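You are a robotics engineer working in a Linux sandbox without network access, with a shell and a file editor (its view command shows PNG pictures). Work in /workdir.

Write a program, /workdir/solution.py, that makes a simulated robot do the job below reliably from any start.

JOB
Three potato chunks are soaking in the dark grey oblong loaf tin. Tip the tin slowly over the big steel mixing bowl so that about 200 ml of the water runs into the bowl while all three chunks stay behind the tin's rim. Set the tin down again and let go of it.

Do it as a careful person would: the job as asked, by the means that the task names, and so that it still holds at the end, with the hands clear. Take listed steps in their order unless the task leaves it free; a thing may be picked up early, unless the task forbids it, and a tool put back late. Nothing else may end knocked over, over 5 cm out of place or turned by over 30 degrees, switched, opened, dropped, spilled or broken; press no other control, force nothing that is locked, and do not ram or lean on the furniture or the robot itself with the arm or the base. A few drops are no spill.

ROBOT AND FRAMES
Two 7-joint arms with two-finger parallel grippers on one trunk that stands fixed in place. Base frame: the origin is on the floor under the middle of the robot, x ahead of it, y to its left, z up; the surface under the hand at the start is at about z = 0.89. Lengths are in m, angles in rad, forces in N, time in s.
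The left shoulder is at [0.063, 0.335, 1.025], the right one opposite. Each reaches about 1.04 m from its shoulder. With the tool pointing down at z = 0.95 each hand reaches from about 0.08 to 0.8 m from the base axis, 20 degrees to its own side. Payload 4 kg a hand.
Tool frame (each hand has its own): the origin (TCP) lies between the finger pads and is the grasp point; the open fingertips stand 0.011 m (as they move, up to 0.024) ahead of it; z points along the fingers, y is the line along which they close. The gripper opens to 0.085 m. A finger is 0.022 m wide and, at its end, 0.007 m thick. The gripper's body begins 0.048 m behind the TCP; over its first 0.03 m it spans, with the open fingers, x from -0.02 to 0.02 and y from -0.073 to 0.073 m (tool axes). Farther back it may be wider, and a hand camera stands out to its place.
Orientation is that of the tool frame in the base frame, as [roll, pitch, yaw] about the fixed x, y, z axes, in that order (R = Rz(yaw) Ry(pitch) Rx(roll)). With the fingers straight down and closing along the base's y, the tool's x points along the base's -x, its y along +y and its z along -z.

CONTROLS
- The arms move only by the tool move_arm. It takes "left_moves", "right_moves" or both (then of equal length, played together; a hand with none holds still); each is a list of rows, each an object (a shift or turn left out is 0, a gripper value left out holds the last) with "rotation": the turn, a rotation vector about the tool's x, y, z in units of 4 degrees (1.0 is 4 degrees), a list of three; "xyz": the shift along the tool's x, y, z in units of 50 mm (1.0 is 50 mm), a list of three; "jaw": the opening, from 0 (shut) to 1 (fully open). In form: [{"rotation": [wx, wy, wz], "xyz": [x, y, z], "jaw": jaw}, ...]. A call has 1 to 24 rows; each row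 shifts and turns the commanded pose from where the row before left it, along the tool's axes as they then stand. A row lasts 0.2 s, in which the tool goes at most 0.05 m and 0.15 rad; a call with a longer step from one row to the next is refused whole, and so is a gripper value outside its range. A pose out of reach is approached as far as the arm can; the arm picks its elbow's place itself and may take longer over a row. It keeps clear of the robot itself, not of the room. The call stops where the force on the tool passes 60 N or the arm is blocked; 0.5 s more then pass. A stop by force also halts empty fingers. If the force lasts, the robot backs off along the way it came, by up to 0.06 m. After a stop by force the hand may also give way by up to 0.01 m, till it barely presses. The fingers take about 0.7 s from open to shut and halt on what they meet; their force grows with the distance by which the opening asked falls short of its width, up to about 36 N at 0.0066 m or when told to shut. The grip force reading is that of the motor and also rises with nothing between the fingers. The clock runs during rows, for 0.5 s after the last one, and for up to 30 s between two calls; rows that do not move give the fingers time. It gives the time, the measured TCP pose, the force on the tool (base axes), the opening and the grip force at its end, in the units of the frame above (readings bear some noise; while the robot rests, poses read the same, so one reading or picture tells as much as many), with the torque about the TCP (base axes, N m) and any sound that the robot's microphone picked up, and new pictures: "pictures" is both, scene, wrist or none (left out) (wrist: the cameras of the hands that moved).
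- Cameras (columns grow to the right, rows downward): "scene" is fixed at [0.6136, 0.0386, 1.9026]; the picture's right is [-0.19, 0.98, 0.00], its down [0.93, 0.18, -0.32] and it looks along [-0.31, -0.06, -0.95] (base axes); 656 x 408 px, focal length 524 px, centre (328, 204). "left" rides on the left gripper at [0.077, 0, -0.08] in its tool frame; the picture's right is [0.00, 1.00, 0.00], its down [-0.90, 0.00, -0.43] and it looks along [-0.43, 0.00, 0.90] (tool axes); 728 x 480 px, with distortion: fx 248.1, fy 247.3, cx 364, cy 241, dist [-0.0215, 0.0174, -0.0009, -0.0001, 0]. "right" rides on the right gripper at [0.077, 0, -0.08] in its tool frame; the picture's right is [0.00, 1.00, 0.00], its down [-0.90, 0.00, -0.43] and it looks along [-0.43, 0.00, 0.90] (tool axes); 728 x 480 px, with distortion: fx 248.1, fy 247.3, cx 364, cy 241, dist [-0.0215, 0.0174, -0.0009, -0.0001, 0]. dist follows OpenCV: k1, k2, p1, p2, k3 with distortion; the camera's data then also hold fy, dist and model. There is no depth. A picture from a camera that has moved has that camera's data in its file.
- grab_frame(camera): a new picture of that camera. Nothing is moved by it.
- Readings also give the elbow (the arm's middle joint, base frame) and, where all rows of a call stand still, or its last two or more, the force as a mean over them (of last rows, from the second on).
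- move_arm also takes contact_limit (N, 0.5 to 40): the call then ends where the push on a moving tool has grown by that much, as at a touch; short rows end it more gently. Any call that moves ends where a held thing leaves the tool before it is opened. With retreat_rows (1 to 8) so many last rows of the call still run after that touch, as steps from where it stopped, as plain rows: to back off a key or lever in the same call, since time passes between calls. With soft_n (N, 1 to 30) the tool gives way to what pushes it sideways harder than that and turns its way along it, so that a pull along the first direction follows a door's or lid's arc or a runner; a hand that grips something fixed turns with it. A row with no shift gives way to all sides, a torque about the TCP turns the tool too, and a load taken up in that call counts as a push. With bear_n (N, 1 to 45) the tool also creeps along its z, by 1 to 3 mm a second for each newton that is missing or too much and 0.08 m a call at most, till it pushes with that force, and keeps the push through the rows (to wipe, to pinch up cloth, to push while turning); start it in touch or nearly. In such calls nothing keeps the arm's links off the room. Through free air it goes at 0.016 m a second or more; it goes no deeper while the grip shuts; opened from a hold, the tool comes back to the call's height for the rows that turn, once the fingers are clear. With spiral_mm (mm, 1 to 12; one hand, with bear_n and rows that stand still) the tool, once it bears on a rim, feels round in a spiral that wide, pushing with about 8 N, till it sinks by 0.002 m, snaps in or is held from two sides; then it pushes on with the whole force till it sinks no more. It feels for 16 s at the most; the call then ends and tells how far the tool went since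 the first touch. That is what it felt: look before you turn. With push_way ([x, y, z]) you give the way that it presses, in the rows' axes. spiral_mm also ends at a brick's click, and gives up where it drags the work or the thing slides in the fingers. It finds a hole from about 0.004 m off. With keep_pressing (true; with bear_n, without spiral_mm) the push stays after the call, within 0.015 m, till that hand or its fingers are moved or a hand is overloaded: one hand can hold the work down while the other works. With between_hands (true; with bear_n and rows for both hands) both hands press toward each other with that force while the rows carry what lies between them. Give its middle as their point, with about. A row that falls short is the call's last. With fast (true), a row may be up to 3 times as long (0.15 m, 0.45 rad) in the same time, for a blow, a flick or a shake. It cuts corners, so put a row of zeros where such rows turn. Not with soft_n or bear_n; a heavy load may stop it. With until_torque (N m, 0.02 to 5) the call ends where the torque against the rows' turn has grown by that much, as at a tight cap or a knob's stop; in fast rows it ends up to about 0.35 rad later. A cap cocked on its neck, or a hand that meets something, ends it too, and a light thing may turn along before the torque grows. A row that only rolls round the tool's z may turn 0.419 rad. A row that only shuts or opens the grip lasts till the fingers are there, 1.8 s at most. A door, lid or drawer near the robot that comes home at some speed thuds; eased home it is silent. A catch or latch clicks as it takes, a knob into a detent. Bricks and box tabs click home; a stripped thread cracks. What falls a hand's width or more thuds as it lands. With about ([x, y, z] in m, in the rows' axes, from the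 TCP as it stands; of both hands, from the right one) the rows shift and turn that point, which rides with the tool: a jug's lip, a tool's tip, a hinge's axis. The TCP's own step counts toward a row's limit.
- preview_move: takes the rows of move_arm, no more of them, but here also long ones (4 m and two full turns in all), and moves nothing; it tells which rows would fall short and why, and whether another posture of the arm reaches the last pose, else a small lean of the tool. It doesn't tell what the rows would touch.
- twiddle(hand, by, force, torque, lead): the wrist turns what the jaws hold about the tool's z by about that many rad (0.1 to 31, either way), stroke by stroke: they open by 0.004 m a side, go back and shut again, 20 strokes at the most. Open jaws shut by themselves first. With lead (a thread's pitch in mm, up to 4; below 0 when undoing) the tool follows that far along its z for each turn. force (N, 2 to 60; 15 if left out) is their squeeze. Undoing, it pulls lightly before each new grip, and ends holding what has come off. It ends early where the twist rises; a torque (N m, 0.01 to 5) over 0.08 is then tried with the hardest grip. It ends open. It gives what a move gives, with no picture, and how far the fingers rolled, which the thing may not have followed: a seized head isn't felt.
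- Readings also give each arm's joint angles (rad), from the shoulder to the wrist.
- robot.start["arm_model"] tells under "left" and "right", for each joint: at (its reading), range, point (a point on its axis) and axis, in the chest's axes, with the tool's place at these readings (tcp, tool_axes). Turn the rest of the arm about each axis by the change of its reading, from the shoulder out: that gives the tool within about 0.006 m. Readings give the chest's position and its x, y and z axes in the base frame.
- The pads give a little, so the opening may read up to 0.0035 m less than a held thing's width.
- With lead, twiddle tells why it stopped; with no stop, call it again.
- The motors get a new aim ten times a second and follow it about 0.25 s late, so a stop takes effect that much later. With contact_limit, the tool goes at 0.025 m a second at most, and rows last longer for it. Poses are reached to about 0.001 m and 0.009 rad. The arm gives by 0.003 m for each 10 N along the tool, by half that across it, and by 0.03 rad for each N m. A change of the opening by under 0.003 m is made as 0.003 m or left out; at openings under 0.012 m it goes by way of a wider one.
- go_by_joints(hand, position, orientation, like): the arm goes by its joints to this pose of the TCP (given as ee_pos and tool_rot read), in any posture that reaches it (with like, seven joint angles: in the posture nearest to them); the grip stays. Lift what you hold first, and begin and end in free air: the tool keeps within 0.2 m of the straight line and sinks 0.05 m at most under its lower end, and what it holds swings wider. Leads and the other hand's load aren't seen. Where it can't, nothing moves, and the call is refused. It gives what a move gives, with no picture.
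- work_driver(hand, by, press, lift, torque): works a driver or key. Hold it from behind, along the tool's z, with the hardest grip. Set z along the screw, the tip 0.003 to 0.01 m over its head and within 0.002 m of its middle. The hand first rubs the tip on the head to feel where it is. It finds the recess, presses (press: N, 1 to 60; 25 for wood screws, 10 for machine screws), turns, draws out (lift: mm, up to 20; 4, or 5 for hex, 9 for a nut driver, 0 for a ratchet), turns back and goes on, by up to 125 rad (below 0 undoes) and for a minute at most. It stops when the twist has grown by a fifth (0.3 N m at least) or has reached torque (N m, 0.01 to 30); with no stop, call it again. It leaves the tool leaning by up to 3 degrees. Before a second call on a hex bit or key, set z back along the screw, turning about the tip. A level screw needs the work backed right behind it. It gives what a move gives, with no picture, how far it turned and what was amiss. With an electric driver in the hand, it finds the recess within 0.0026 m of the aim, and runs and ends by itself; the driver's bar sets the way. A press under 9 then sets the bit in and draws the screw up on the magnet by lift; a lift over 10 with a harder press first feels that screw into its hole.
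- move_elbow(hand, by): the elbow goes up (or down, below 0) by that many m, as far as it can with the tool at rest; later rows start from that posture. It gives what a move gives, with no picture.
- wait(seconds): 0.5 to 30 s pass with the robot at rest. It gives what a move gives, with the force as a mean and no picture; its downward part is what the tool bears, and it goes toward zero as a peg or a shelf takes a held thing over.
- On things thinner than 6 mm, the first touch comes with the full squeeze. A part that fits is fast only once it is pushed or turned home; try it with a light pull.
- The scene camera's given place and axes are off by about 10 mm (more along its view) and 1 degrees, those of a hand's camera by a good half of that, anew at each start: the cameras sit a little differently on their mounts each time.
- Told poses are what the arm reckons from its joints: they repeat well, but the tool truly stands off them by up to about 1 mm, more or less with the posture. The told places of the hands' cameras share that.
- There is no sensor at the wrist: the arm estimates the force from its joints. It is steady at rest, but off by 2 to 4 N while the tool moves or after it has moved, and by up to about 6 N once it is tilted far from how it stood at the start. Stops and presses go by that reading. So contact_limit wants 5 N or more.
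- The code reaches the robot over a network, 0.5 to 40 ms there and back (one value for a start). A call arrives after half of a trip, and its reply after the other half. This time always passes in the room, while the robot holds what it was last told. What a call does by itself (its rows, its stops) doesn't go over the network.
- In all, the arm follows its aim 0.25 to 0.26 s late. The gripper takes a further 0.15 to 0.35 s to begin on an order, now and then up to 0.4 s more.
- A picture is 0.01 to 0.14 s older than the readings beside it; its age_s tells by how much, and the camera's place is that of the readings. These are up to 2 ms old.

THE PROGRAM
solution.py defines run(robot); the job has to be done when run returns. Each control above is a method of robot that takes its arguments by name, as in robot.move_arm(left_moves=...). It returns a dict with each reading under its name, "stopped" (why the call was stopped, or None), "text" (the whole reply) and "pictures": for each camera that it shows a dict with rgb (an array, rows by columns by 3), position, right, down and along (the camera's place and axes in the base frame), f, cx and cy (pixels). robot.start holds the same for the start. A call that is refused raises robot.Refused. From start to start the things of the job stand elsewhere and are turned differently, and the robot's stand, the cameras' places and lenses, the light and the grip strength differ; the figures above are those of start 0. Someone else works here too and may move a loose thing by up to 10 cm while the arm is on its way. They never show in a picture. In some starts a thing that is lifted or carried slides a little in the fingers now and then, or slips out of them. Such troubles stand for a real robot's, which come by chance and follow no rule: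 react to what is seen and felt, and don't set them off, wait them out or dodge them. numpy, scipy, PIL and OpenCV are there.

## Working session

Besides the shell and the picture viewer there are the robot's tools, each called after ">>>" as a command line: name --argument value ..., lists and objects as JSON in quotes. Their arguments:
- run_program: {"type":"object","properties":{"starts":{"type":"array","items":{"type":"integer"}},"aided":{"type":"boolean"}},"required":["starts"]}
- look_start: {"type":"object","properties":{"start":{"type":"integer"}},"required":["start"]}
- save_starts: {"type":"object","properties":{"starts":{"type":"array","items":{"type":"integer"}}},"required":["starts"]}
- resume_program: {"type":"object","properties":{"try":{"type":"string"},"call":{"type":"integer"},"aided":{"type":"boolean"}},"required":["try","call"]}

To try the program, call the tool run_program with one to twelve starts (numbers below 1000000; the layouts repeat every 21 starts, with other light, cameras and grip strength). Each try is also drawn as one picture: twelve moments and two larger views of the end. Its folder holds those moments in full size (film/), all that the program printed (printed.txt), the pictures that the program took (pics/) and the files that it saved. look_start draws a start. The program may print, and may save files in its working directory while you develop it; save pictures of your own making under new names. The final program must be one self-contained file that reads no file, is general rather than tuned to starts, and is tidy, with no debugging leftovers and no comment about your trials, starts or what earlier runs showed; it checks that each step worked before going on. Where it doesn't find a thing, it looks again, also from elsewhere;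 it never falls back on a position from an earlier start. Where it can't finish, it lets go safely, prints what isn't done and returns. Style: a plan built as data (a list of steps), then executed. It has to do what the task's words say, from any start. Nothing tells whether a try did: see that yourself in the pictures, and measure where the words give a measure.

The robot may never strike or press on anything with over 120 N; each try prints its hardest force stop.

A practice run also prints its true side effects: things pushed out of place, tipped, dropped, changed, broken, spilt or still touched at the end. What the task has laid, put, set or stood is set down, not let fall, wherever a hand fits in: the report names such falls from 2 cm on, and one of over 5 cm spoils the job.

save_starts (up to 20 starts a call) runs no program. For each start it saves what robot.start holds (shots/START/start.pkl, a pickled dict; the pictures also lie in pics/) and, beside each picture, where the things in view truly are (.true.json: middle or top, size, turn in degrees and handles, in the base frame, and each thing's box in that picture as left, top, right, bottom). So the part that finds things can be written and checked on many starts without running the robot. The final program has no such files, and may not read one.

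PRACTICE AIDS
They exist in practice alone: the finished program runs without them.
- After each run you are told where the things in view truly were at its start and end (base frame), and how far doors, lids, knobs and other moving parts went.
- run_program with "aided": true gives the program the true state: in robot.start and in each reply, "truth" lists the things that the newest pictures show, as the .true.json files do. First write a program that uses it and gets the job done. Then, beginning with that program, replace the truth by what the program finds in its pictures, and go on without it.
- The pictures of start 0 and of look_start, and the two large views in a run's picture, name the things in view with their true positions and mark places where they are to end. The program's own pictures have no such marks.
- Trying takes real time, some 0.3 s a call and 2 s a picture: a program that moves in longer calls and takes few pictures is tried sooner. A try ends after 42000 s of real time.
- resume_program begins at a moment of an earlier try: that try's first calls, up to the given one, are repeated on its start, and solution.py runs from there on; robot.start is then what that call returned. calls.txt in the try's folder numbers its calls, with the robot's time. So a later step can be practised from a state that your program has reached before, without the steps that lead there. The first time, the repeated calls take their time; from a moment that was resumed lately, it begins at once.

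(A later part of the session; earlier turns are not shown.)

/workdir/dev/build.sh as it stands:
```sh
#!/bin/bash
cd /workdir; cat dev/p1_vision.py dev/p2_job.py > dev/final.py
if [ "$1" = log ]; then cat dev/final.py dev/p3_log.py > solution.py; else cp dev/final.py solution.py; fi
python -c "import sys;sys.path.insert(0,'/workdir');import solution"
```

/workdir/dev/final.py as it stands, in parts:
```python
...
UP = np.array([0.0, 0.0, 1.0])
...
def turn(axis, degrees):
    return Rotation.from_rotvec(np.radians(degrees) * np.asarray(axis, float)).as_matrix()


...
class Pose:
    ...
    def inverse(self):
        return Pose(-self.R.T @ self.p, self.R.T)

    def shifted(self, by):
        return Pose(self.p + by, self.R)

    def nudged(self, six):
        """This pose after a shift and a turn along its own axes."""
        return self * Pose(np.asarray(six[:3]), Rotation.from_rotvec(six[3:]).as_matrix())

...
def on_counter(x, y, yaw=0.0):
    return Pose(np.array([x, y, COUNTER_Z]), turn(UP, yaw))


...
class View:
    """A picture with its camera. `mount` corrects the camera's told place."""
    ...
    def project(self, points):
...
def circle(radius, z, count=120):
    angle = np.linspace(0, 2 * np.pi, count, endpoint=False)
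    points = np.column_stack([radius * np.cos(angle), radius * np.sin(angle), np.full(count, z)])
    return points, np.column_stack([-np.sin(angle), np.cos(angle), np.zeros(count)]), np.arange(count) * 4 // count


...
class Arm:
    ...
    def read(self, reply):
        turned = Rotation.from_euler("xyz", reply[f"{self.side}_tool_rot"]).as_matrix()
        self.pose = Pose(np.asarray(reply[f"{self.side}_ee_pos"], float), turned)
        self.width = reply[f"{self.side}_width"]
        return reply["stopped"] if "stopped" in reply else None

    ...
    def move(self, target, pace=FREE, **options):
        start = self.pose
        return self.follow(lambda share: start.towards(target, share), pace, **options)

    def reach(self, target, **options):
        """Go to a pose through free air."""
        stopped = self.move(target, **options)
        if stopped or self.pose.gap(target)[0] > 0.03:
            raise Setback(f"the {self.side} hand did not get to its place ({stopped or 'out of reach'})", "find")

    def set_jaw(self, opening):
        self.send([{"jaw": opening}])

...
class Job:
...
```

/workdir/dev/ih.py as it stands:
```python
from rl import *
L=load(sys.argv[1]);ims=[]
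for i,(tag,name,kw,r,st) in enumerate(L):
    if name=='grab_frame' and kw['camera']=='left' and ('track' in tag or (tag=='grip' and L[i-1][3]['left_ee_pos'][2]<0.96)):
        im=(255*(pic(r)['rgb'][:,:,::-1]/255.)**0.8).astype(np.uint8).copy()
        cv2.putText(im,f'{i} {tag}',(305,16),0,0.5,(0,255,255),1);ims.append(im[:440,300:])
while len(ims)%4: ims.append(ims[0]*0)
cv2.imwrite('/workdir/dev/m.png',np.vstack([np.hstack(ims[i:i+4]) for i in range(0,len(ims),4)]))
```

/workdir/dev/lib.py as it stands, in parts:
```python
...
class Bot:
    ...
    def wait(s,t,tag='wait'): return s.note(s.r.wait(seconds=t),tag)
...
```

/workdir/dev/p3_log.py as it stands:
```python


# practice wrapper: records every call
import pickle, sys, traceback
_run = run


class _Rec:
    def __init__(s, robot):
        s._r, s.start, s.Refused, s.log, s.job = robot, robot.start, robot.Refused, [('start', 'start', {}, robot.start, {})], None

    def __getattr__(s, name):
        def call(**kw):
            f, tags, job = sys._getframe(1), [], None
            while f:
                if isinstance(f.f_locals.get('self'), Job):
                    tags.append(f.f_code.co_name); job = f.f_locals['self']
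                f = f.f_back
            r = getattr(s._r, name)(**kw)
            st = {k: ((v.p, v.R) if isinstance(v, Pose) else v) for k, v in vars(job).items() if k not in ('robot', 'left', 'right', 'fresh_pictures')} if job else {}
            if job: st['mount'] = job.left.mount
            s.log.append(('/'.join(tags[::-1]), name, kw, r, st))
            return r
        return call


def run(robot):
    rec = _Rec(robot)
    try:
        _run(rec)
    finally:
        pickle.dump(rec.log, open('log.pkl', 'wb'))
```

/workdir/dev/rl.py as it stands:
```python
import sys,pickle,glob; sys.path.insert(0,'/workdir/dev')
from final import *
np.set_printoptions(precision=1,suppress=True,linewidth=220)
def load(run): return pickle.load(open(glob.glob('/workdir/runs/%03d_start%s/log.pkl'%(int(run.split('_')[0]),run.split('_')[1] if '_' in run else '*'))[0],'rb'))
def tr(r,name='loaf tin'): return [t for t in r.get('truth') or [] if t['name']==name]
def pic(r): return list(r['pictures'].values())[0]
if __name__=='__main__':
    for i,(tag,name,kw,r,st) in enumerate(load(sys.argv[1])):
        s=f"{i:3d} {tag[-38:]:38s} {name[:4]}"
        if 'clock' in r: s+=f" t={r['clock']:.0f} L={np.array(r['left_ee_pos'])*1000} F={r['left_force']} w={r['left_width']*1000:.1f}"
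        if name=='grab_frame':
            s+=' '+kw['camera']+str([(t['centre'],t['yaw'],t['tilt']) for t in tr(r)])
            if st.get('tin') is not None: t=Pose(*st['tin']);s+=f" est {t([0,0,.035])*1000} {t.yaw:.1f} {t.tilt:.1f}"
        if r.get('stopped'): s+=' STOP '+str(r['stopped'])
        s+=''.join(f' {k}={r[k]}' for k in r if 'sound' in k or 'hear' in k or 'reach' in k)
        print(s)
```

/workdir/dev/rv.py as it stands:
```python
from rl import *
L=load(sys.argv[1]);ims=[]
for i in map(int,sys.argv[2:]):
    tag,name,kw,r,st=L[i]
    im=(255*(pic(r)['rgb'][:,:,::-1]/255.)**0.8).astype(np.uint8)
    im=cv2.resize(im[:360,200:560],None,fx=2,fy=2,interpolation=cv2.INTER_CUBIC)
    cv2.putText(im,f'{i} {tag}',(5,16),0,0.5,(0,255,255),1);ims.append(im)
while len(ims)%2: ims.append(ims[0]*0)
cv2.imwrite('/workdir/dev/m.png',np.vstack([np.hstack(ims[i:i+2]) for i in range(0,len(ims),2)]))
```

View /workdir/runs/007_start4/film.png

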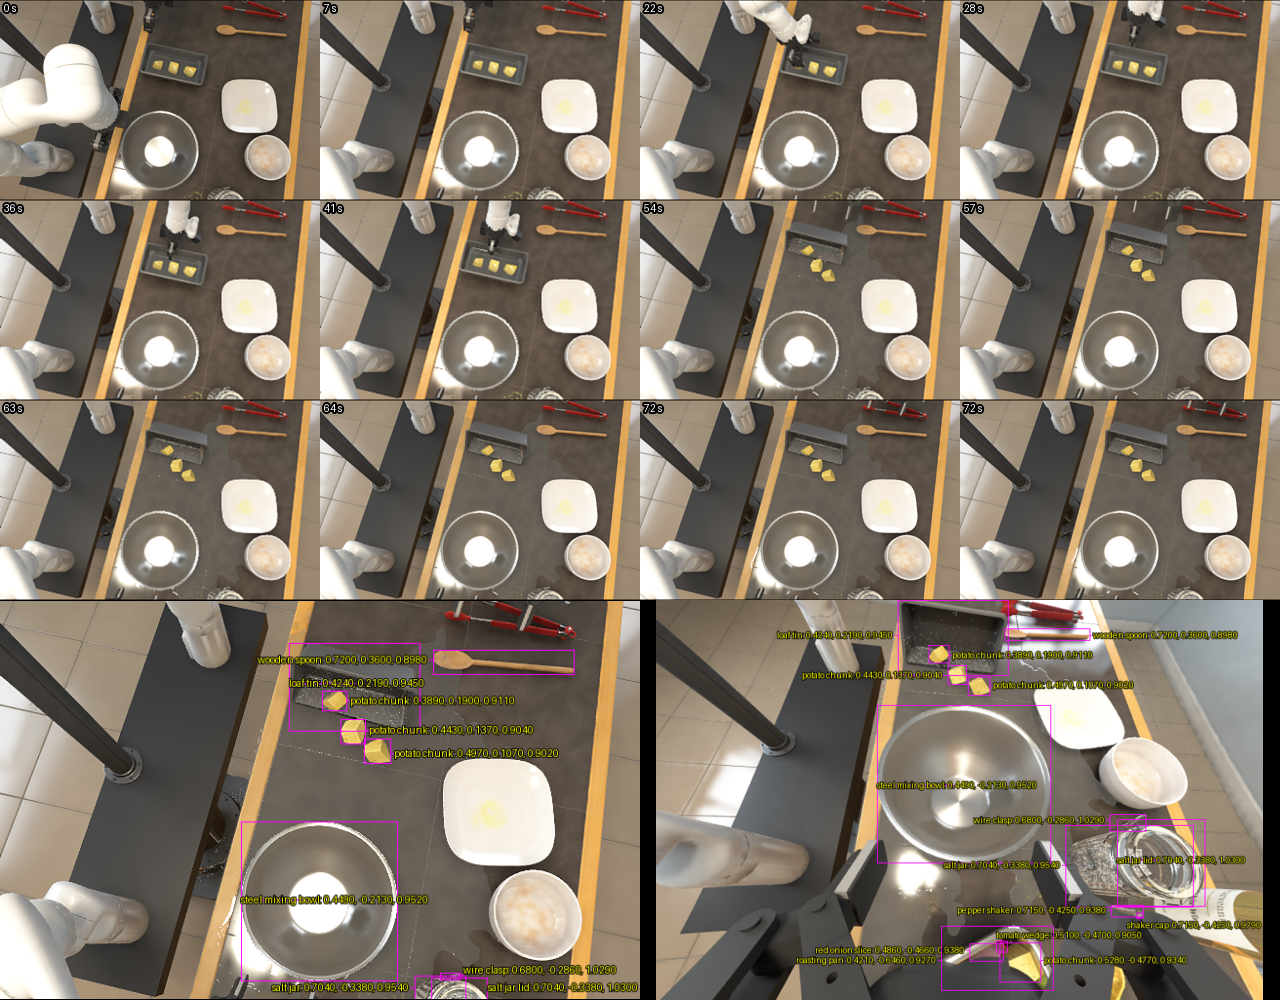

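```bash
cd /workdir/dev; for s in 1 3 5 7; do echo == $s; python - <<E
from rl import *
L=load('7_$s')
for i,(tag,name,kw,r,st) in enumerate(L):
    if name=='grab_frame' and st.get('grasp') is not None:
        q=[x[3] for x in L[:i] if 'clock' in x[3]][-1];t=Pose(*st['tin'])
        print(i,tag[:18],kw['camera'][0],'t',q['clock'],'w',q['left_width'],'g',q['left_grasp_force'],'M',q['left_moment'],[(k['centre'],k['yaw'],k['tilt']) for k in tr(r)],'est',t([0,0,.035])*1000,round(t.yaw,1),round(t.tilt,1))
E
done; python ih.py 7_1
```

```text
== 1
19 grip/track_tin l t 38.8 w 0.0079 g 26.4 M [0.38, -0.14, 0.19] [([0.48, 0.169, 0.925], -180.0, 0)] est [480.3 170.  925. ] 0.8 0.0
22 lift/track_tin l t 41.5 w 0.0079 g 27.2 M [0.35, -0.11, 0.04] [([0.481, 0.17, 0.946], -179.0, 0)] est [480.8 169.7 945.2] 1.1 0.3
25 lift/track_tin l t 47.4 w 0.0079 g 26.9 M [0.01, -0.14, -0.15] [([0.481, 0.169, 1.093], -179.0, 1)] est [ 481.3  169.6 1094.5] 1.1 0.1
26 carry r t 47.4 w 0.0079 g 26.9 M [0.01, -0.14, -0.15] [([0.481, 0.169, 1.093], -179.0, 1)] est [ 481.2  169.6 1094.3] 1.1 0.1
29 carry/track_tin l t 53.6 w 0.0088 g 25.6 M [0.09, 0.14, -0.09] [([0.552, -0.047, 1.09], -156.0, 4)] est [ 554.4  -45.  1094. ] 24.7 0.4
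30 carry r t 53.6 w 0.0088 g 25.6 M [0.09, 0.14, -0.09] [([0.552, -0.047, 1.09], -156.0, 4)] est [ 554.4  -45.  1093.6] 24.7 0.4
33 pour/track_tin l t 60.3 w 0.0088 g 26.1 M [0.34, 0.29, 0.18] [([0.558, -0.041, 1.073], -156.0, 12)] est [ 559.5  -40.4 1077.2] 24.7 15.1
37 pour r t 76.5 w 0.0088 g 26.0 M [0.37, 0.14, 0.32] [([0.558, -0.041, 1.08], -157.0, 19)] est [ 558.8  -40.8 1084.9] 24.0 22.1
39 pour/track_tin l t 77.7 w 0.0088 g 26.0 M [0.34, 0.14, 0.3] [([0.558, -0.041, 1.08], -157.0, 19)] est [ 558.8  -40.8 1084.9] 24.0 22.1
42 pour r t 87.3 w 0.0088 g 26.0 M [0.36, -0.06, 0.23] [([0.557, -0.043, 1.081], -157.0, 20)] est [ 557.8  -42.  1086.3] 23.6 23.2
44 pour/track_tin l t 88.5 w 0.0088 g 25.9 M [0.37, -0.06, 0.23] [([0.557, -0.043, 1.081], -157.0, 20)] est [ 557.8  -42.  1086.3] 23.6 23.2
47 pour r t 97.3 w 0.0088 g 25.7 M [0.32, -0.13, 0.07] [([0.557, -0.043, 1.083], -157.0, 20)] est [ 558.   -42.3 1087.2] 23.5 23.9
51 level/track_tin l t 107.4 w 0.0088 g 25.6 M [0.1, 0.14, 0.09] [([0.553, -0.046, 1.091], -156.0, 4)] est [ 555.1  -44.1 1095.5] 24.5 0.2
55 set_down/track_tin l t 118.0 w 0.0088 g 25.9 M [0.2, -0.35, 0.15] [([0.475, 0.169, 0.939], 180.0, 7)] est [478.9 169.8 944.6] 0.8 0.2
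59 set_down/track_tin l t 123.2 w 0.0088 g 25.9 M [0.08, -0.28, 0.0] [([0.479, 0.169, 0.925], 180.0, 0)] est [479.8 169.7 936.5] 0.5 1.2
== 3
19 grip/track_tin l t 38.8 w 0.0084 g 31.0 M [0.74, -0.27, 0.31] [([0.43, 0.22, 0.925], 180.0, 0)] est [430.2 220.2 925. ] -0.1 0.0
22 lift/track_tin l t 41.3 w 0.0084 g 30.9 M [1.03, 0.16, 0.08] [([0.43, 0.221, 0.944], -180.0, 1)] est [429.7 220.9 944.3] -0.0 0.7
25 lift/track_tin l t 47.2 w 0.0084 g 30.5 M [0.88, -0.15, 0.04] [([0.43, 0.221, 1.094], -180.0, 1)] est [ 430.5  220.8 1094.9] -0.0 0.2
26 carry r t 47.2 w 0.0084 g 30.5 M [0.88, -0.15, 0.04] [([0.43, 0.221, 1.094], -180.0, 1)] est [ 430.4  220.8 1094.7] -0.0 0.2
29 carry/track_tin l t 54.1 w 0.0084 g 30.5 M [0.81, 0.35, 0.18] [([0.516, -0.027, 1.093], -155.0, 1)] est [ 515.6  -27.4 1094.5] 24.8 0.4
30 carry r t 54.1 w 0.0084 g 30.5 M [0.81, 0.35, 0.18] [([0.516, -0.027, 1.093], -155.0, 1)] est [ 516.3  -27.5 1094.4] 24.8 0.2
34 pour/track_tin l t 61.7 w 0.0084 g 30.8 M [0.82, 0.34, 0.15] [([0.521, -0.022, 1.077], -155.0, 16)] est [ 520.7  -22.3 1078.8] 24.6 15.9
38 pour r t 78.3 w 0.0084 g 30.3 M [0.77, -0.06, 0.18] [([0.52, -0.024, 1.085], -156.0, 23)] est [ 520.5  -24.3 1086.2] 23.8 22.9
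40 pour/track_tin l t 79.5 w 0.0084 g 30.8 M [0.9, -0.04, 0.27] [([0.52, -0.024, 1.085], -156.0, 23)] est [ 520.5  -24.3 1086.2] 23.8 22.9
43 pour r t 89.4 w 0.0084 g 30.6 M [0.57, -0.14, 0.09] [([0.52, -0.024, 1.088], -156.0, 25)] est [ 520.2  -24.1 1089.5] 23.6 24.8
45 pour/track_tin l t 90.6 w 0.0084 g 31.0 M [0.55, -0.09, 0.09] [([0.52, -0.024, 1.088], -156.0, 25)] est [ 520.2  -24.1 1089.5] 23.6 24.8
48 pour r t 99.9 w 0.0084 g 30.6 M [0.65, 0.21, 0.18] [([0.519, -0.024, 1.089], -157.0, 25)] est [ 519.1  -24.2 1090.3] 23.4 25.2
52 level/track_tin l t 110.5 w 0.0084 g 31.1 M [0.72, 0.11, 0.22] [([0.518, -0.026, 1.093], -155.0, 1)] est [ 518.3  -26.1 1094.3] 25.1 0.2
56 set_down/track_tin l t 121.7 w 0.0084 g 30.8 M [0.96, -0.14, 0.2] [([0.431, 0.219, 0.944], 180.0, 1)] est [430.7 219.5 944.8] -0.3 0.2
60 set_down/track_tin l t 127.3 w 0.0084 g 30.4 M [0.47, -0.23, 0.04] [([0.43, 0.22, 0.925], 180.0, 0)] est [430.7 220.  933.2] -0.3 0.1
== 5
19 grip/track_tin l t 40.3 w 0.0081 g 35.5 M [0.49, -0.71, 0.04] [([0.48, 0.169, 0.925], 180.0, 0)] est [479.8 170.  925. ] -0.5 0.0
22 lift/track_tin l t 42.9 w 0.0084 g 35.8 M [0.59, 0.07, 0.12] [([0.479, 0.17, 0.946], 180.0, 1)] est [479.  170.3 945.2] -0.6 0.8
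25 lift/track_tin l t 49.0 w 0.0084 g 35.9 M [0.58, 0.06, 0.16] [([0.48, 0.171, 1.094], 180.0, 1)] est [ 479.9  170.7 1094.9] -0.7 0.1
26 carry r t 49.0 w 0.0084 g 35.9 M [0.58, 0.06, 0.16] [([0.48, 0.171, 1.094], 180.0, 1)] est [ 479.9  170.7 1094.8] -0.7 0.1
29 carry/track_tin l t 55.8 w 0.0084 g 35.3 M [0.29, 0.2, 0.0] [([0.57, -0.073, 1.094], -155.0, 1)] est [ 569.7  -73.2 1094.4] 24.9 0.2
30 carry r t 55.8 w 0.0084 g 35.3 M [0.29, 0.2, 0.0] [([0.57, -0.073, 1.094], -155.0, 1)] est [ 569.6  -73.1 1094.1] 24.9 0.3
33 pour/track_tin l t 62.2 w 0.0084 g 36.0 M [0.28, 0.19, -0.1] [([0.573, -0.071, 1.075], -155.0, 12)] est [ 573.7  -70.  1077. ] 25.0 14.3
37 pour r t 78.0 w 0.0084 g 36.1 M [0.34, 0.2, -0.23] [([0.571, -0.071, 1.082], -156.0, 18)] est [ 572.6  -70.2 1084.1] 23.8 20.8
39 pour/track_tin l t 79.1 w 0.0084 g 35.8 M [0.34, 0.19, -0.23] [([0.571, -0.071, 1.082], -156.0, 18)] est [ 572.6  -70.2 1084.1] 23.8 20.8
42 pour r t 88.6 w 0.0084 g 35.7 M [0.2, 0.11, -0.24] [([0.572, -0.071, 1.083], -155.0, 19)] est [ 573.   -70.2 1085. ] 24.3 22.1
44 pour/track_tin l t 89.7 w 0.0084 g 35.7 M [0.22, 0.09, -0.28] [([0.572, -0.071, 1.083], -156.0, 19)] est [ 573.   -70.2 1085. ] 24.3 22.1
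47 pour r t 98.6 w 0.0084 g 35.9 M [0.23, 0.17, -0.18] [([0.571, -0.071, 1.084], -156.0, 20)] est [ 572.4  -69.9 1085.8] 23.6 22.5
49 pour/track_tin l t 99.8 w 0.0084 g 35.4 M [0.21, 0.18, -0.17] [([0.571, -0.071, 1.084], -156.0, 20)] est [ 572.4  -69.9 1085.8] 23.6 22.5
52 pour r t 111.2 w 0.0084 g 36.3 M [0.26, 0.03, -0.15] [([0.571, -0.072, 1.087], -156.0, 22)] est [ 571.9  -71.  1088.8] 23.6 24.6
56 level/track_tin l t 121.7 w 0.0084 g 35.5 M [0.3, 0.2, 0.06] [([0.567, -0.075, 1.093], -155.0, 3)] est [ 569.1  -73.2 1094.9] 24.7 0.1
60 set_down/track_tin l t 132.8 w 0.0084 g 35.7 M [0.66, 0.23, 0.1] [([0.475, 0.17, 0.942], 179.0, 7)] est [479.5 170.2 944.8] -0.4 0.2
64 set_down/track_tin l t 138.3 w 0.0084 g 35.5 M [0.51, -0.22, 0.06] [([0.477, 0.17, 0.925], 179.0, 0)] est [479.3 169.3 937.6] -1.0 1.7
== 7
46 grip/track_tin l t 110.6 w 0.0084 g 27.3 M [0.29, -0.09, -0.16] [([0.48, 0.121, 0.925], 180.0, 0)] est [482.8 121.7 925. ] -0.0 0.0
49 lift/track_tin l t 113.0 w 0.0084 g 26.9 M [0.52, -0.07, -0.09] [([0.48, 0.121, 0.945], 180.0, 0)] est [482.6 123.1 944.9] 0.1 0.4
52 lift/track_tin l t 118.9 w 0.0084 g 26.7 M [0.38, -0.26, 0.01] [([0.48, 0.122, 1.095], -180.0, 0)] est [ 483.1  122.5 1095.6] 0.1 0.3
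53 carry r t 118.9 w 0.0084 g 26.7 M [0.38, -0.26, 0.01] [([0.48, 0.122, 1.095], -180.0, 0)] est [ 483.   122.5 1095.5] 0.1 0.3
57 carry/track_tin l t 127.4 w 0.0084 g 27.2 M [0.67, -0.06, -0.01] [([0.555, -0.149, 1.095], -155.0, 0)] est [ 557.6 -146.6 1096.3] 25.2 0.1
58 carry r t 127.4 w 0.0084 g 27.2 M [0.67, -0.06, -0.01] [([0.555, -0.149, 1.095], -155.0, 0)] est [ 557.4 -146.5 1095.2] 25.2 0.1
61 pour/track_tin l t 133.1 w 0.0084 g 26.8 M [0.44, -0.11, -0.12] [([0.558, -0.146, 1.076], -155.0, 13)] est [ 560.5 -144.3 1076.5] 24.8 12.8
65 pour r t 148.1 w 0.0084 g 26.8 M [0.3, 0.0, -0.13] [([0.558, -0.146, 1.082], -156.0, 18)] est [ 560.1 -143.9 1083.2] 24.1 18.4
67 pour/track_tin l t 149.2 w 0.0084 g 27.1 M [0.27, 0.0, -0.14] [([0.558, -0.146, 1.082], -156.0, 18)] est [ 560.1 -143.9 1083.2] 24.1 18.4
70 pour r t 158.6 w 0.0084 g 26.6 M [0.43, -0.02, -0.09] [([0.558, -0.146, 1.082], -157.0, 20)] est [ 560.1 -144.2 1083.7] 23.7 19.9
74 level/track_tin l t 167.9 w 0.0084 g 26.2 M [0.3, -0.02, -0.06] [([0.554, -0.149, 1.094], -155.0, 0)] est [ 556.7 -147.4 1094.3] 25.0 0.1
79 set_down/track_tin l t 180.8 w 0.0084 g 26.8 M [0.52, -0.11, 0.14] [([0.48, 0.121, 0.944], 180.0, 0)] est [483.1 122.4 944.4] -0.1 0.1
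83 set_down/track_tin l t 186.2 w 0.0084 g 26.5 M [0.4, -0.16, 0.08] [([0.48, 0.121, 0.925], 180.0, 0)] est [483.6 121.5 932.8] 0.3 0.6
```

View /workdir/dev/m.png

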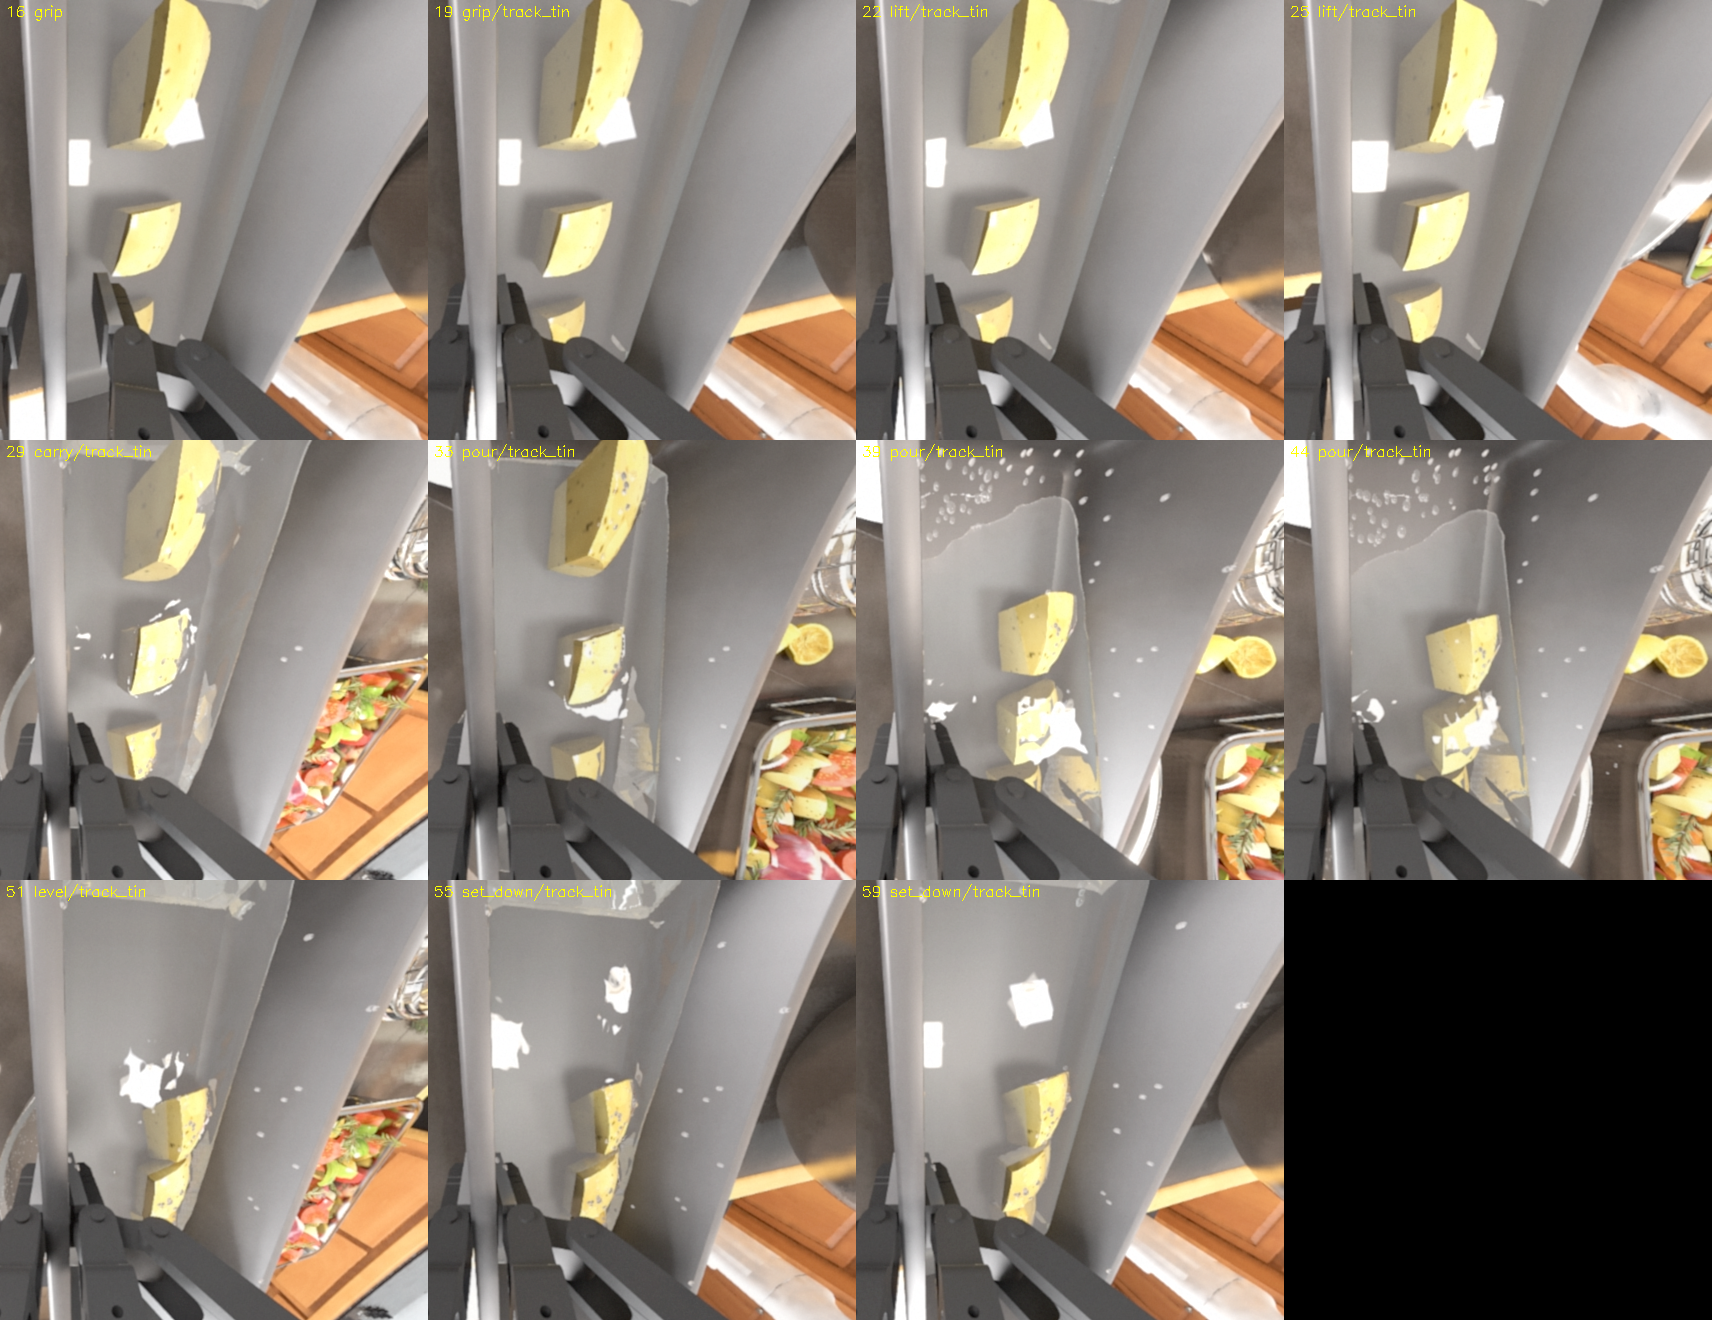

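```bash
cd /workdir/dev; python - <<'E'
from rl import *
ims=[]
for run,i in(('7_1',16),('7_1',19),('7_3',22),('7_1',9)):
    L=load(run);im=(255*(pic(L[i][3])['rgb'][:,:,::-1]/255.)**0.5).astype(np.uint8)
    c=im[250:480,250:480] if i!=9 else im[250:480,130:360]
    v=View(pic(L[i][3]),L[19][4]['mount']);q=L[i-1][3]
    tool=Pose(np.array(q['left_ee_pos']),Rotation.from_euler('xyz',q['left_tool_rot']).as_matrix())
    c=cv2.resize(c,None,fx=3.2,fy=3.2,interpolation=cv2.INTER_CUBIC)
    for z in(0.024,0.011,0,-0.0135,-0.024,-0.036,-0.048):
        u=(v.project(tool([0.011,-q['left_width']/2,z]))-[250 if i!=9 else 130,250])*3.2
        cv2.circle(c,tuple(u.astype(int)),2,(0,0,255),-1);cv2.putText(c,f'{z*1000:.0f}',(int(u[0])-40,int(u[1])),0,0.45,(0,255,255),1)
    ims.append(c)
cv2.imwrite('m.png',np.vstack([np.hstack(ims[:2]),np.hstack(ims[2:])]))
E
```

```text
(no output)
```

View /workdir/dev/m.png

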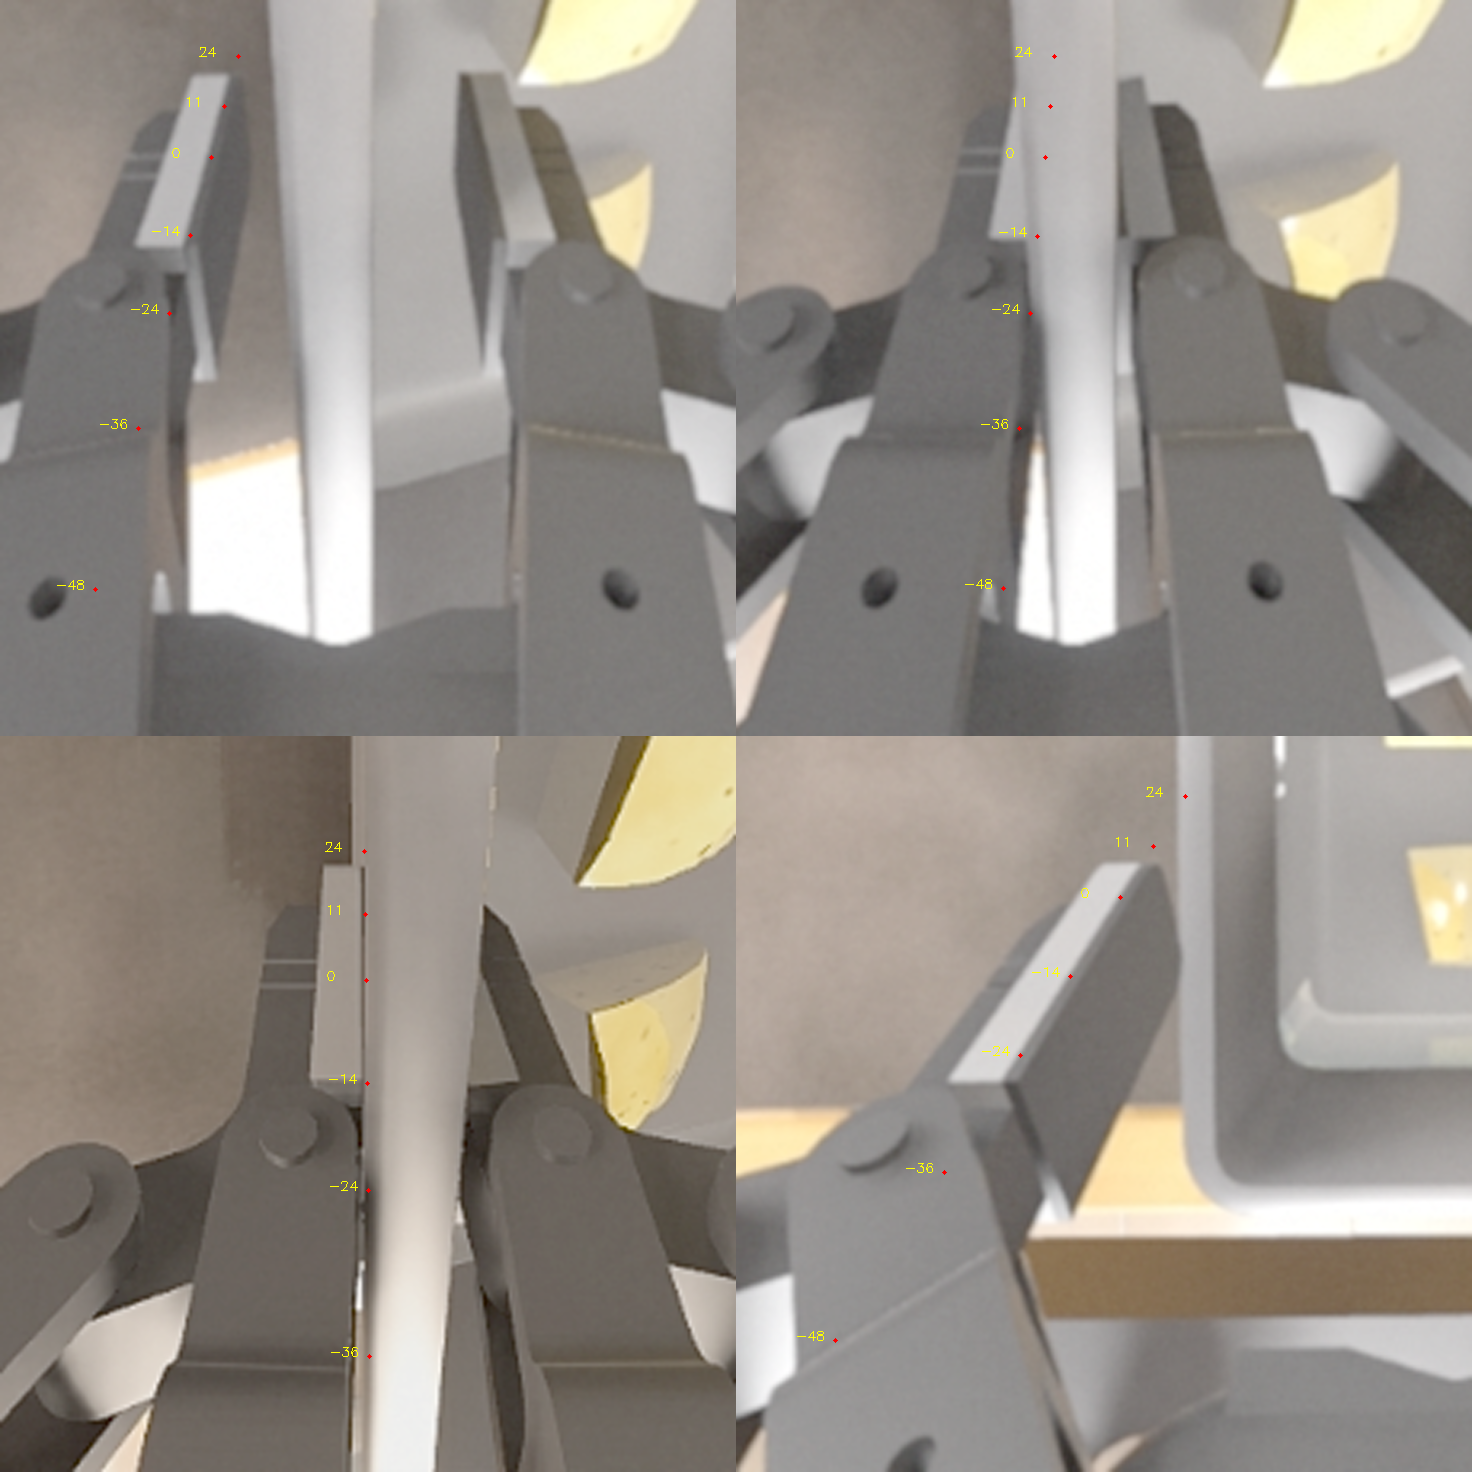

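```bash
cd /workdir; cat > dev/e5.py <<'E'


def _exp(robot):
    np.set_printoptions(precision=1, suppress=True, linewidth=200)
    job = Job(robot)
    t = [t for t in robot.start['truth'] if t['name'] == 'loaf tin'][0]
    tin = on_counter(*t['centre'][:2])
    L = job.left
    L.reach(Pose(tin([0, 0.05, 0.2]), turn(UP, 90) @ np.diag([-1., 1, -1])))
    for z, lean, y in ((0.048, 16, 0.0542), (0.043, 14, 0.0535), (0.039, 10, 0.0535), (0.035, 9, 0.053), (0.031, 9, 0.0525)):
        hand = tin * Pose(np.array([-0.02, y, z]), turn([1, 0, 0], -lean) @ np.diag([1.0, -1.0, -1.0]))
        L.reach(hand.nudged([0, 0, -0.06, 0, 0, 0]), jaw=0.3)
        st = L.move(hand, (0.008, 1), contact_limit=10)
        L.set_jaw(0); r = robot.wait(seconds=0.5); L.read(r); g = L.pose
        a = robot.grab_frame(camera='left')
        print(z, lean, st, 'w', r['left_width'], r['left_grasp_force'], r['left_force'], r['left_moment'], (g.p - hand.p) * 1000, [(k['centre'], k['tilt']) for k in a['truth'] if k['name'] == 'loaf tin'])
        L.move(g.shifted(0.02 * UP), (0.006, 1)); r = robot.wait(seconds=1); L.read(r)
        a = robot.grab_frame(camera='left')
        print('    up w', r['left_width'], r['left_force'], r['left_moment'], (L.pose * g.inverse() * tin)([0, 0, .035]) * 1000, [(k['centre'], k['tilt']) for k in a['truth'] if k['name'] == 'loaf tin'])
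        L.move(g, (0.004, 1)); L.set_jaw(0.3)
        L.move(hand.nudged([0, 0, -0.06, 0, 0, 0]))
        a = robot.grab_frame(camera='left')
        t = [t for t in a['truth'] if t['name'] == 'loaf tin'][0]
        tin = on_counter(*t['centre'][:2], (t['yaw'] + 90) % 180 - 90)
run = _exp
E
cat dev/final.py dev/e5.py dev/p3_log.py > solution.py
```

```text
(no output)
```

>>> run_program --starts '[3]' --aided true

```text
start 3: the program ran to its end; ended at 84 s after 61 calls; force stops 0; side effects: none; picture: runs/008_start3/film.png
truly, at the start (base frame, m): loaf tin middle [0.43, 0.22, 0.925], turned 180.0 degrees; steel mixing bowl middle [0.435, -0.11, 0.952], turned 2.0 degrees; potato chunk middle [0.367, 0.218, 0.907], turned -180.0 degrees; potato chunk middle [0.431, 0.218, 0.91], turned 179.0 degrees; potato chunk middle [0.496, 0.219, 0.909], turned -180.0 degrees; wire clasp middle [0.68, -0.187, 1.029], turned to 0.0 degrees (shut 0.0, open 150.0); rosemary sprig middle [0.447, -0.403, 0.966], turned 134.0 degrees; red onion slice middle [0.485, -0.366, 0.938], turned -153.0 degrees; salt jar lid middle [0.704, -0.238, 1.03], turned to -0.0 degrees (shut 0.0, open 125.0); red onion slice middle [0.495, -0.378, 0.936], turned 134.0 degrees; potato chunk middle [0.454, -0.384, 0.923], turned 114.0 degrees; green pepper strip middle [0.364, -0.418, 0.939], turned 178.0 degrees; potato chunk middle [0.411, -0.412, 0.931], turned -125.0 degrees; orange pepper strip middle [0.411, -0.428, 0.948], turned 161.0 degrees; potato chunk middle [0.528, -0.377, 0.934], turned -58.0 degrees; rosemary sprig middle [0.321, -0.446, 0.958], turned 16.0 degrees
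truly, at the end (base frame, m): loaf tin middle [0.429, 0.225, 0.925], turned 179.0 degrees; steel mixing bowl middle [0.435, -0.11, 0.952], turned 2.0 degrees; potato chunk middle [0.435, 0.213, 0.91], turned -176.0 degrees; potato chunk middle [0.369, 0.21, 0.907], turned 176.0 degrees; potato chunk middle [0.496, 0.217, 0.909], turned 168.0 degrees; cutlery drawer middle [0.477, 0.123, 0.721], slid to 0.0 (shut 0.0, open 0.4); wooden spoon middle [0.72, 0.46, 0.898], turned -172.0 degrees; square plate middle [0.75, 0.135, 0.903], turned -168.0 degrees; wire clasp middle [0.68, -0.187, 1.029], turned to 0.0 degrees (shut 0.0, open 150.0); rosemary sprig middle [0.447, -0.403, 0.966], turned 134.0 degrees; red onion slice middle [0.485, -0.366, 0.938], turned -153.0 degrees; salt jar lid middle [0.704, -0.238, 1.03], turned to -0.0 degrees (shut 0.0, open 125.0); tongs middle [0.713, 0.556, 0.905], turned 176.0 degrees; red onion slice middle [0.495, -0.378, 0.936], turned 134.0 degrees; potato chunk middle [0.454, -0.384, 0.923], turned 114.0 degrees; green pepper strip middle [0.364, -0.418, 0.939], turned 178.0 degrees
truly, parts that move: wire clasp turns from 0 (shut) to 150 (open) degrees: 0 at the start, 0 to 0 on the way, 0 at the end; salt jar lid turns from 0 (shut) to 125 (open) degrees: -0 at the start, -0 to -0 on the way, -0 at the end; cutlery drawer slides from 0 (shut) to 400 (open) mm: 0 at the start, 0 to 0 on the way, 0 at the end
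0.048 16 None w 0.0081 30.9 [-2.1, -2.0, 1.6] [0.53, -0.09, 0.21] [-0.7  0.3 -0.4] [([0.43, 0.22, 0.925], 0)]
    up w 0.0084 [-2.2, -1.8, -9.0] [0.85, -0.05, 0.2] [430.8 220.2 945.2] [([0.428, 0.22, 0.942], 4)]
0.043 14 None w 0.0067 30.9 [-1.3, -2.3, 1.2] [0.25, 0.31, -0.12] [ 0.6  0.3 -0.5] [([0.428, 0.221, 0.925], 0)]
    up w 0.0072 [-3.3, -0.8, -8.0] [0.73, -0.28, 0.1] [428.2 221.6 944.6] [([0.429, 0.222, 0.944], 1)]
0.039 10 None w 0.0072 31.2 [-1.2, 1.1, 1.5] [-0.29, 0.19, 0.16] [-0.  -0.1 -0.8] [([0.429, 0.221, 0.925], 0)]
    up w 0.0067 [-1.2, -0.9, -8.7] [0.82, 0.01, 0.0] [428.  221.3 944.8] [([0.429, 0.222, 0.941], 4)]
0.035 9 None w 0.0072 30.9 [-0.4, -2.8, 1.3] [0.11, 0.18, 0.23] [ 0.4 -0.2 -0.5] [([0.428, 0.222, 0.925], 0)]
    up w 0.0064 [0.1, -1.9, -8.7] [0.9, 0.18, 0.05] [427.3 223.9 943.9] [([0.428, 0.224, 0.94], 4)]
0.031 9 None w 0.0072 31.6 [-2.2, -4.2, 1.7] [0.01, -0.33, 0.28] [ 0.1 -0.2 -0.1] [([0.429, 0.223, 0.925], 0)]
    up w 0.0055 [-1.3, -1.5, -7.2] [0.84, 0.02, 0.1] [428.5 224.6 943.5] [([0.428, 0.225, 0.941], 4)]
```

```bash
cd /workdir/dev
python - <<'E'
from rl import *
L=load('8_3');G=[i for i,x in enumerate(L) if x[1]=='grab_frame'];ims=[]
for k in range(5):
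  for i in G[3*k:3*k+2]:
    im=(255*(pic(L[i][3])['rgb'][:,:,::-1]/255.)**0.6).astype(np.uint8)
    ims.append(cv2.resize(im[:,280:],None,fx=.8,fy=.8,interpolation=cv2.INTER_AREA))
Z=[cv2.resize((255*(pic(L[G[3*k+1]][3])['rgb'][260:440,290:470,::-1]/255.)**0.5).astype(np.uint8),(ims[0].shape[1],)*2,interpolation=cv2.INTER_CUBIC) for k in range(5)]
cv2.imwrite('m.png',np.vstack([np.hstack(ims[0::2]),np.hstack(ims[1::2]),np.hstack(Z)]))
E
```

```text
(no output)
```

View /workdir/dev/m.png

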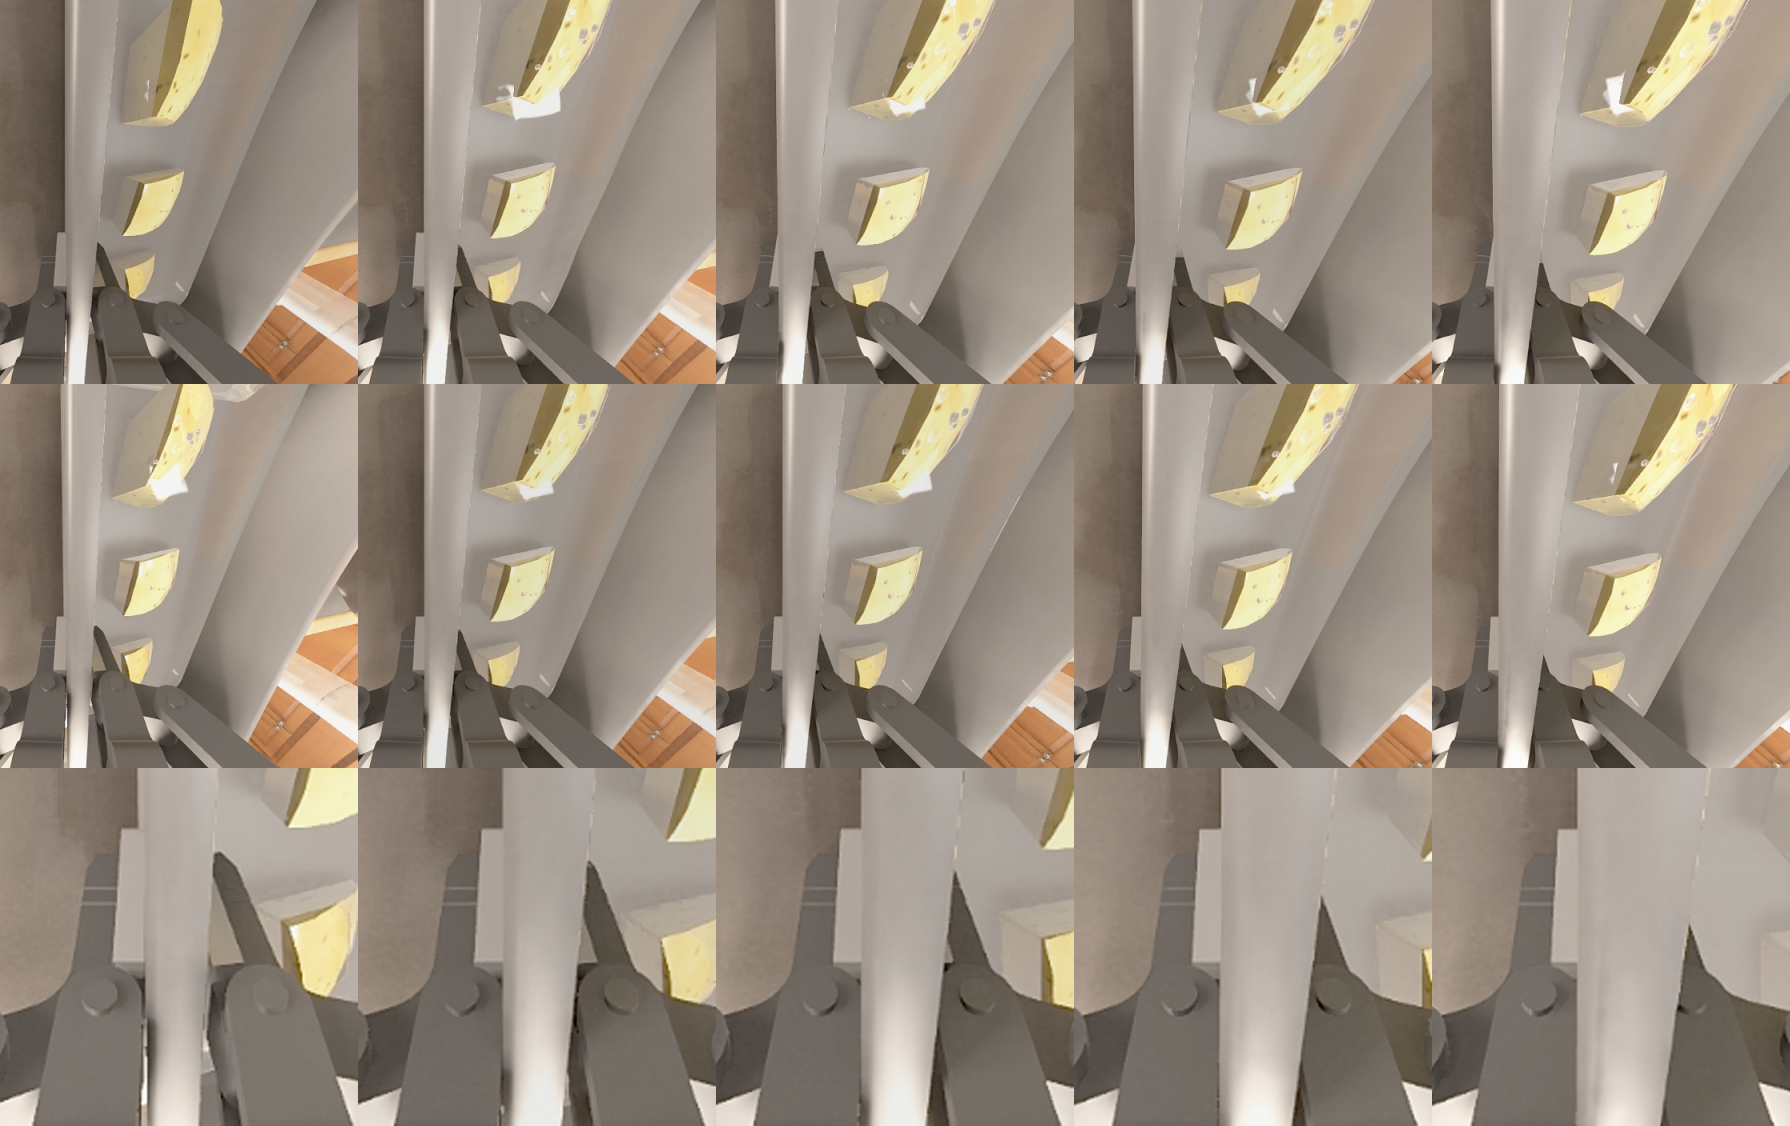

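```bash
cd /workdir; sed -i 's/^GRIP = .*/GRIP = Pose(np.array([-0.02, 0.054, 0.036]), turn([1, 0, 0], -13.5) @ np.diag([1.0, -1.0, -1.0]))/; s/^GRIP_JAW = .*/GRIP_JAW = 0.3/; s/^GRIP_WIDTHS = .*/GRIP_WIDTHS = (0.003, 0.016)/' dev/p2_job.py; dev/build.sh log
```

```text
(no output)
```

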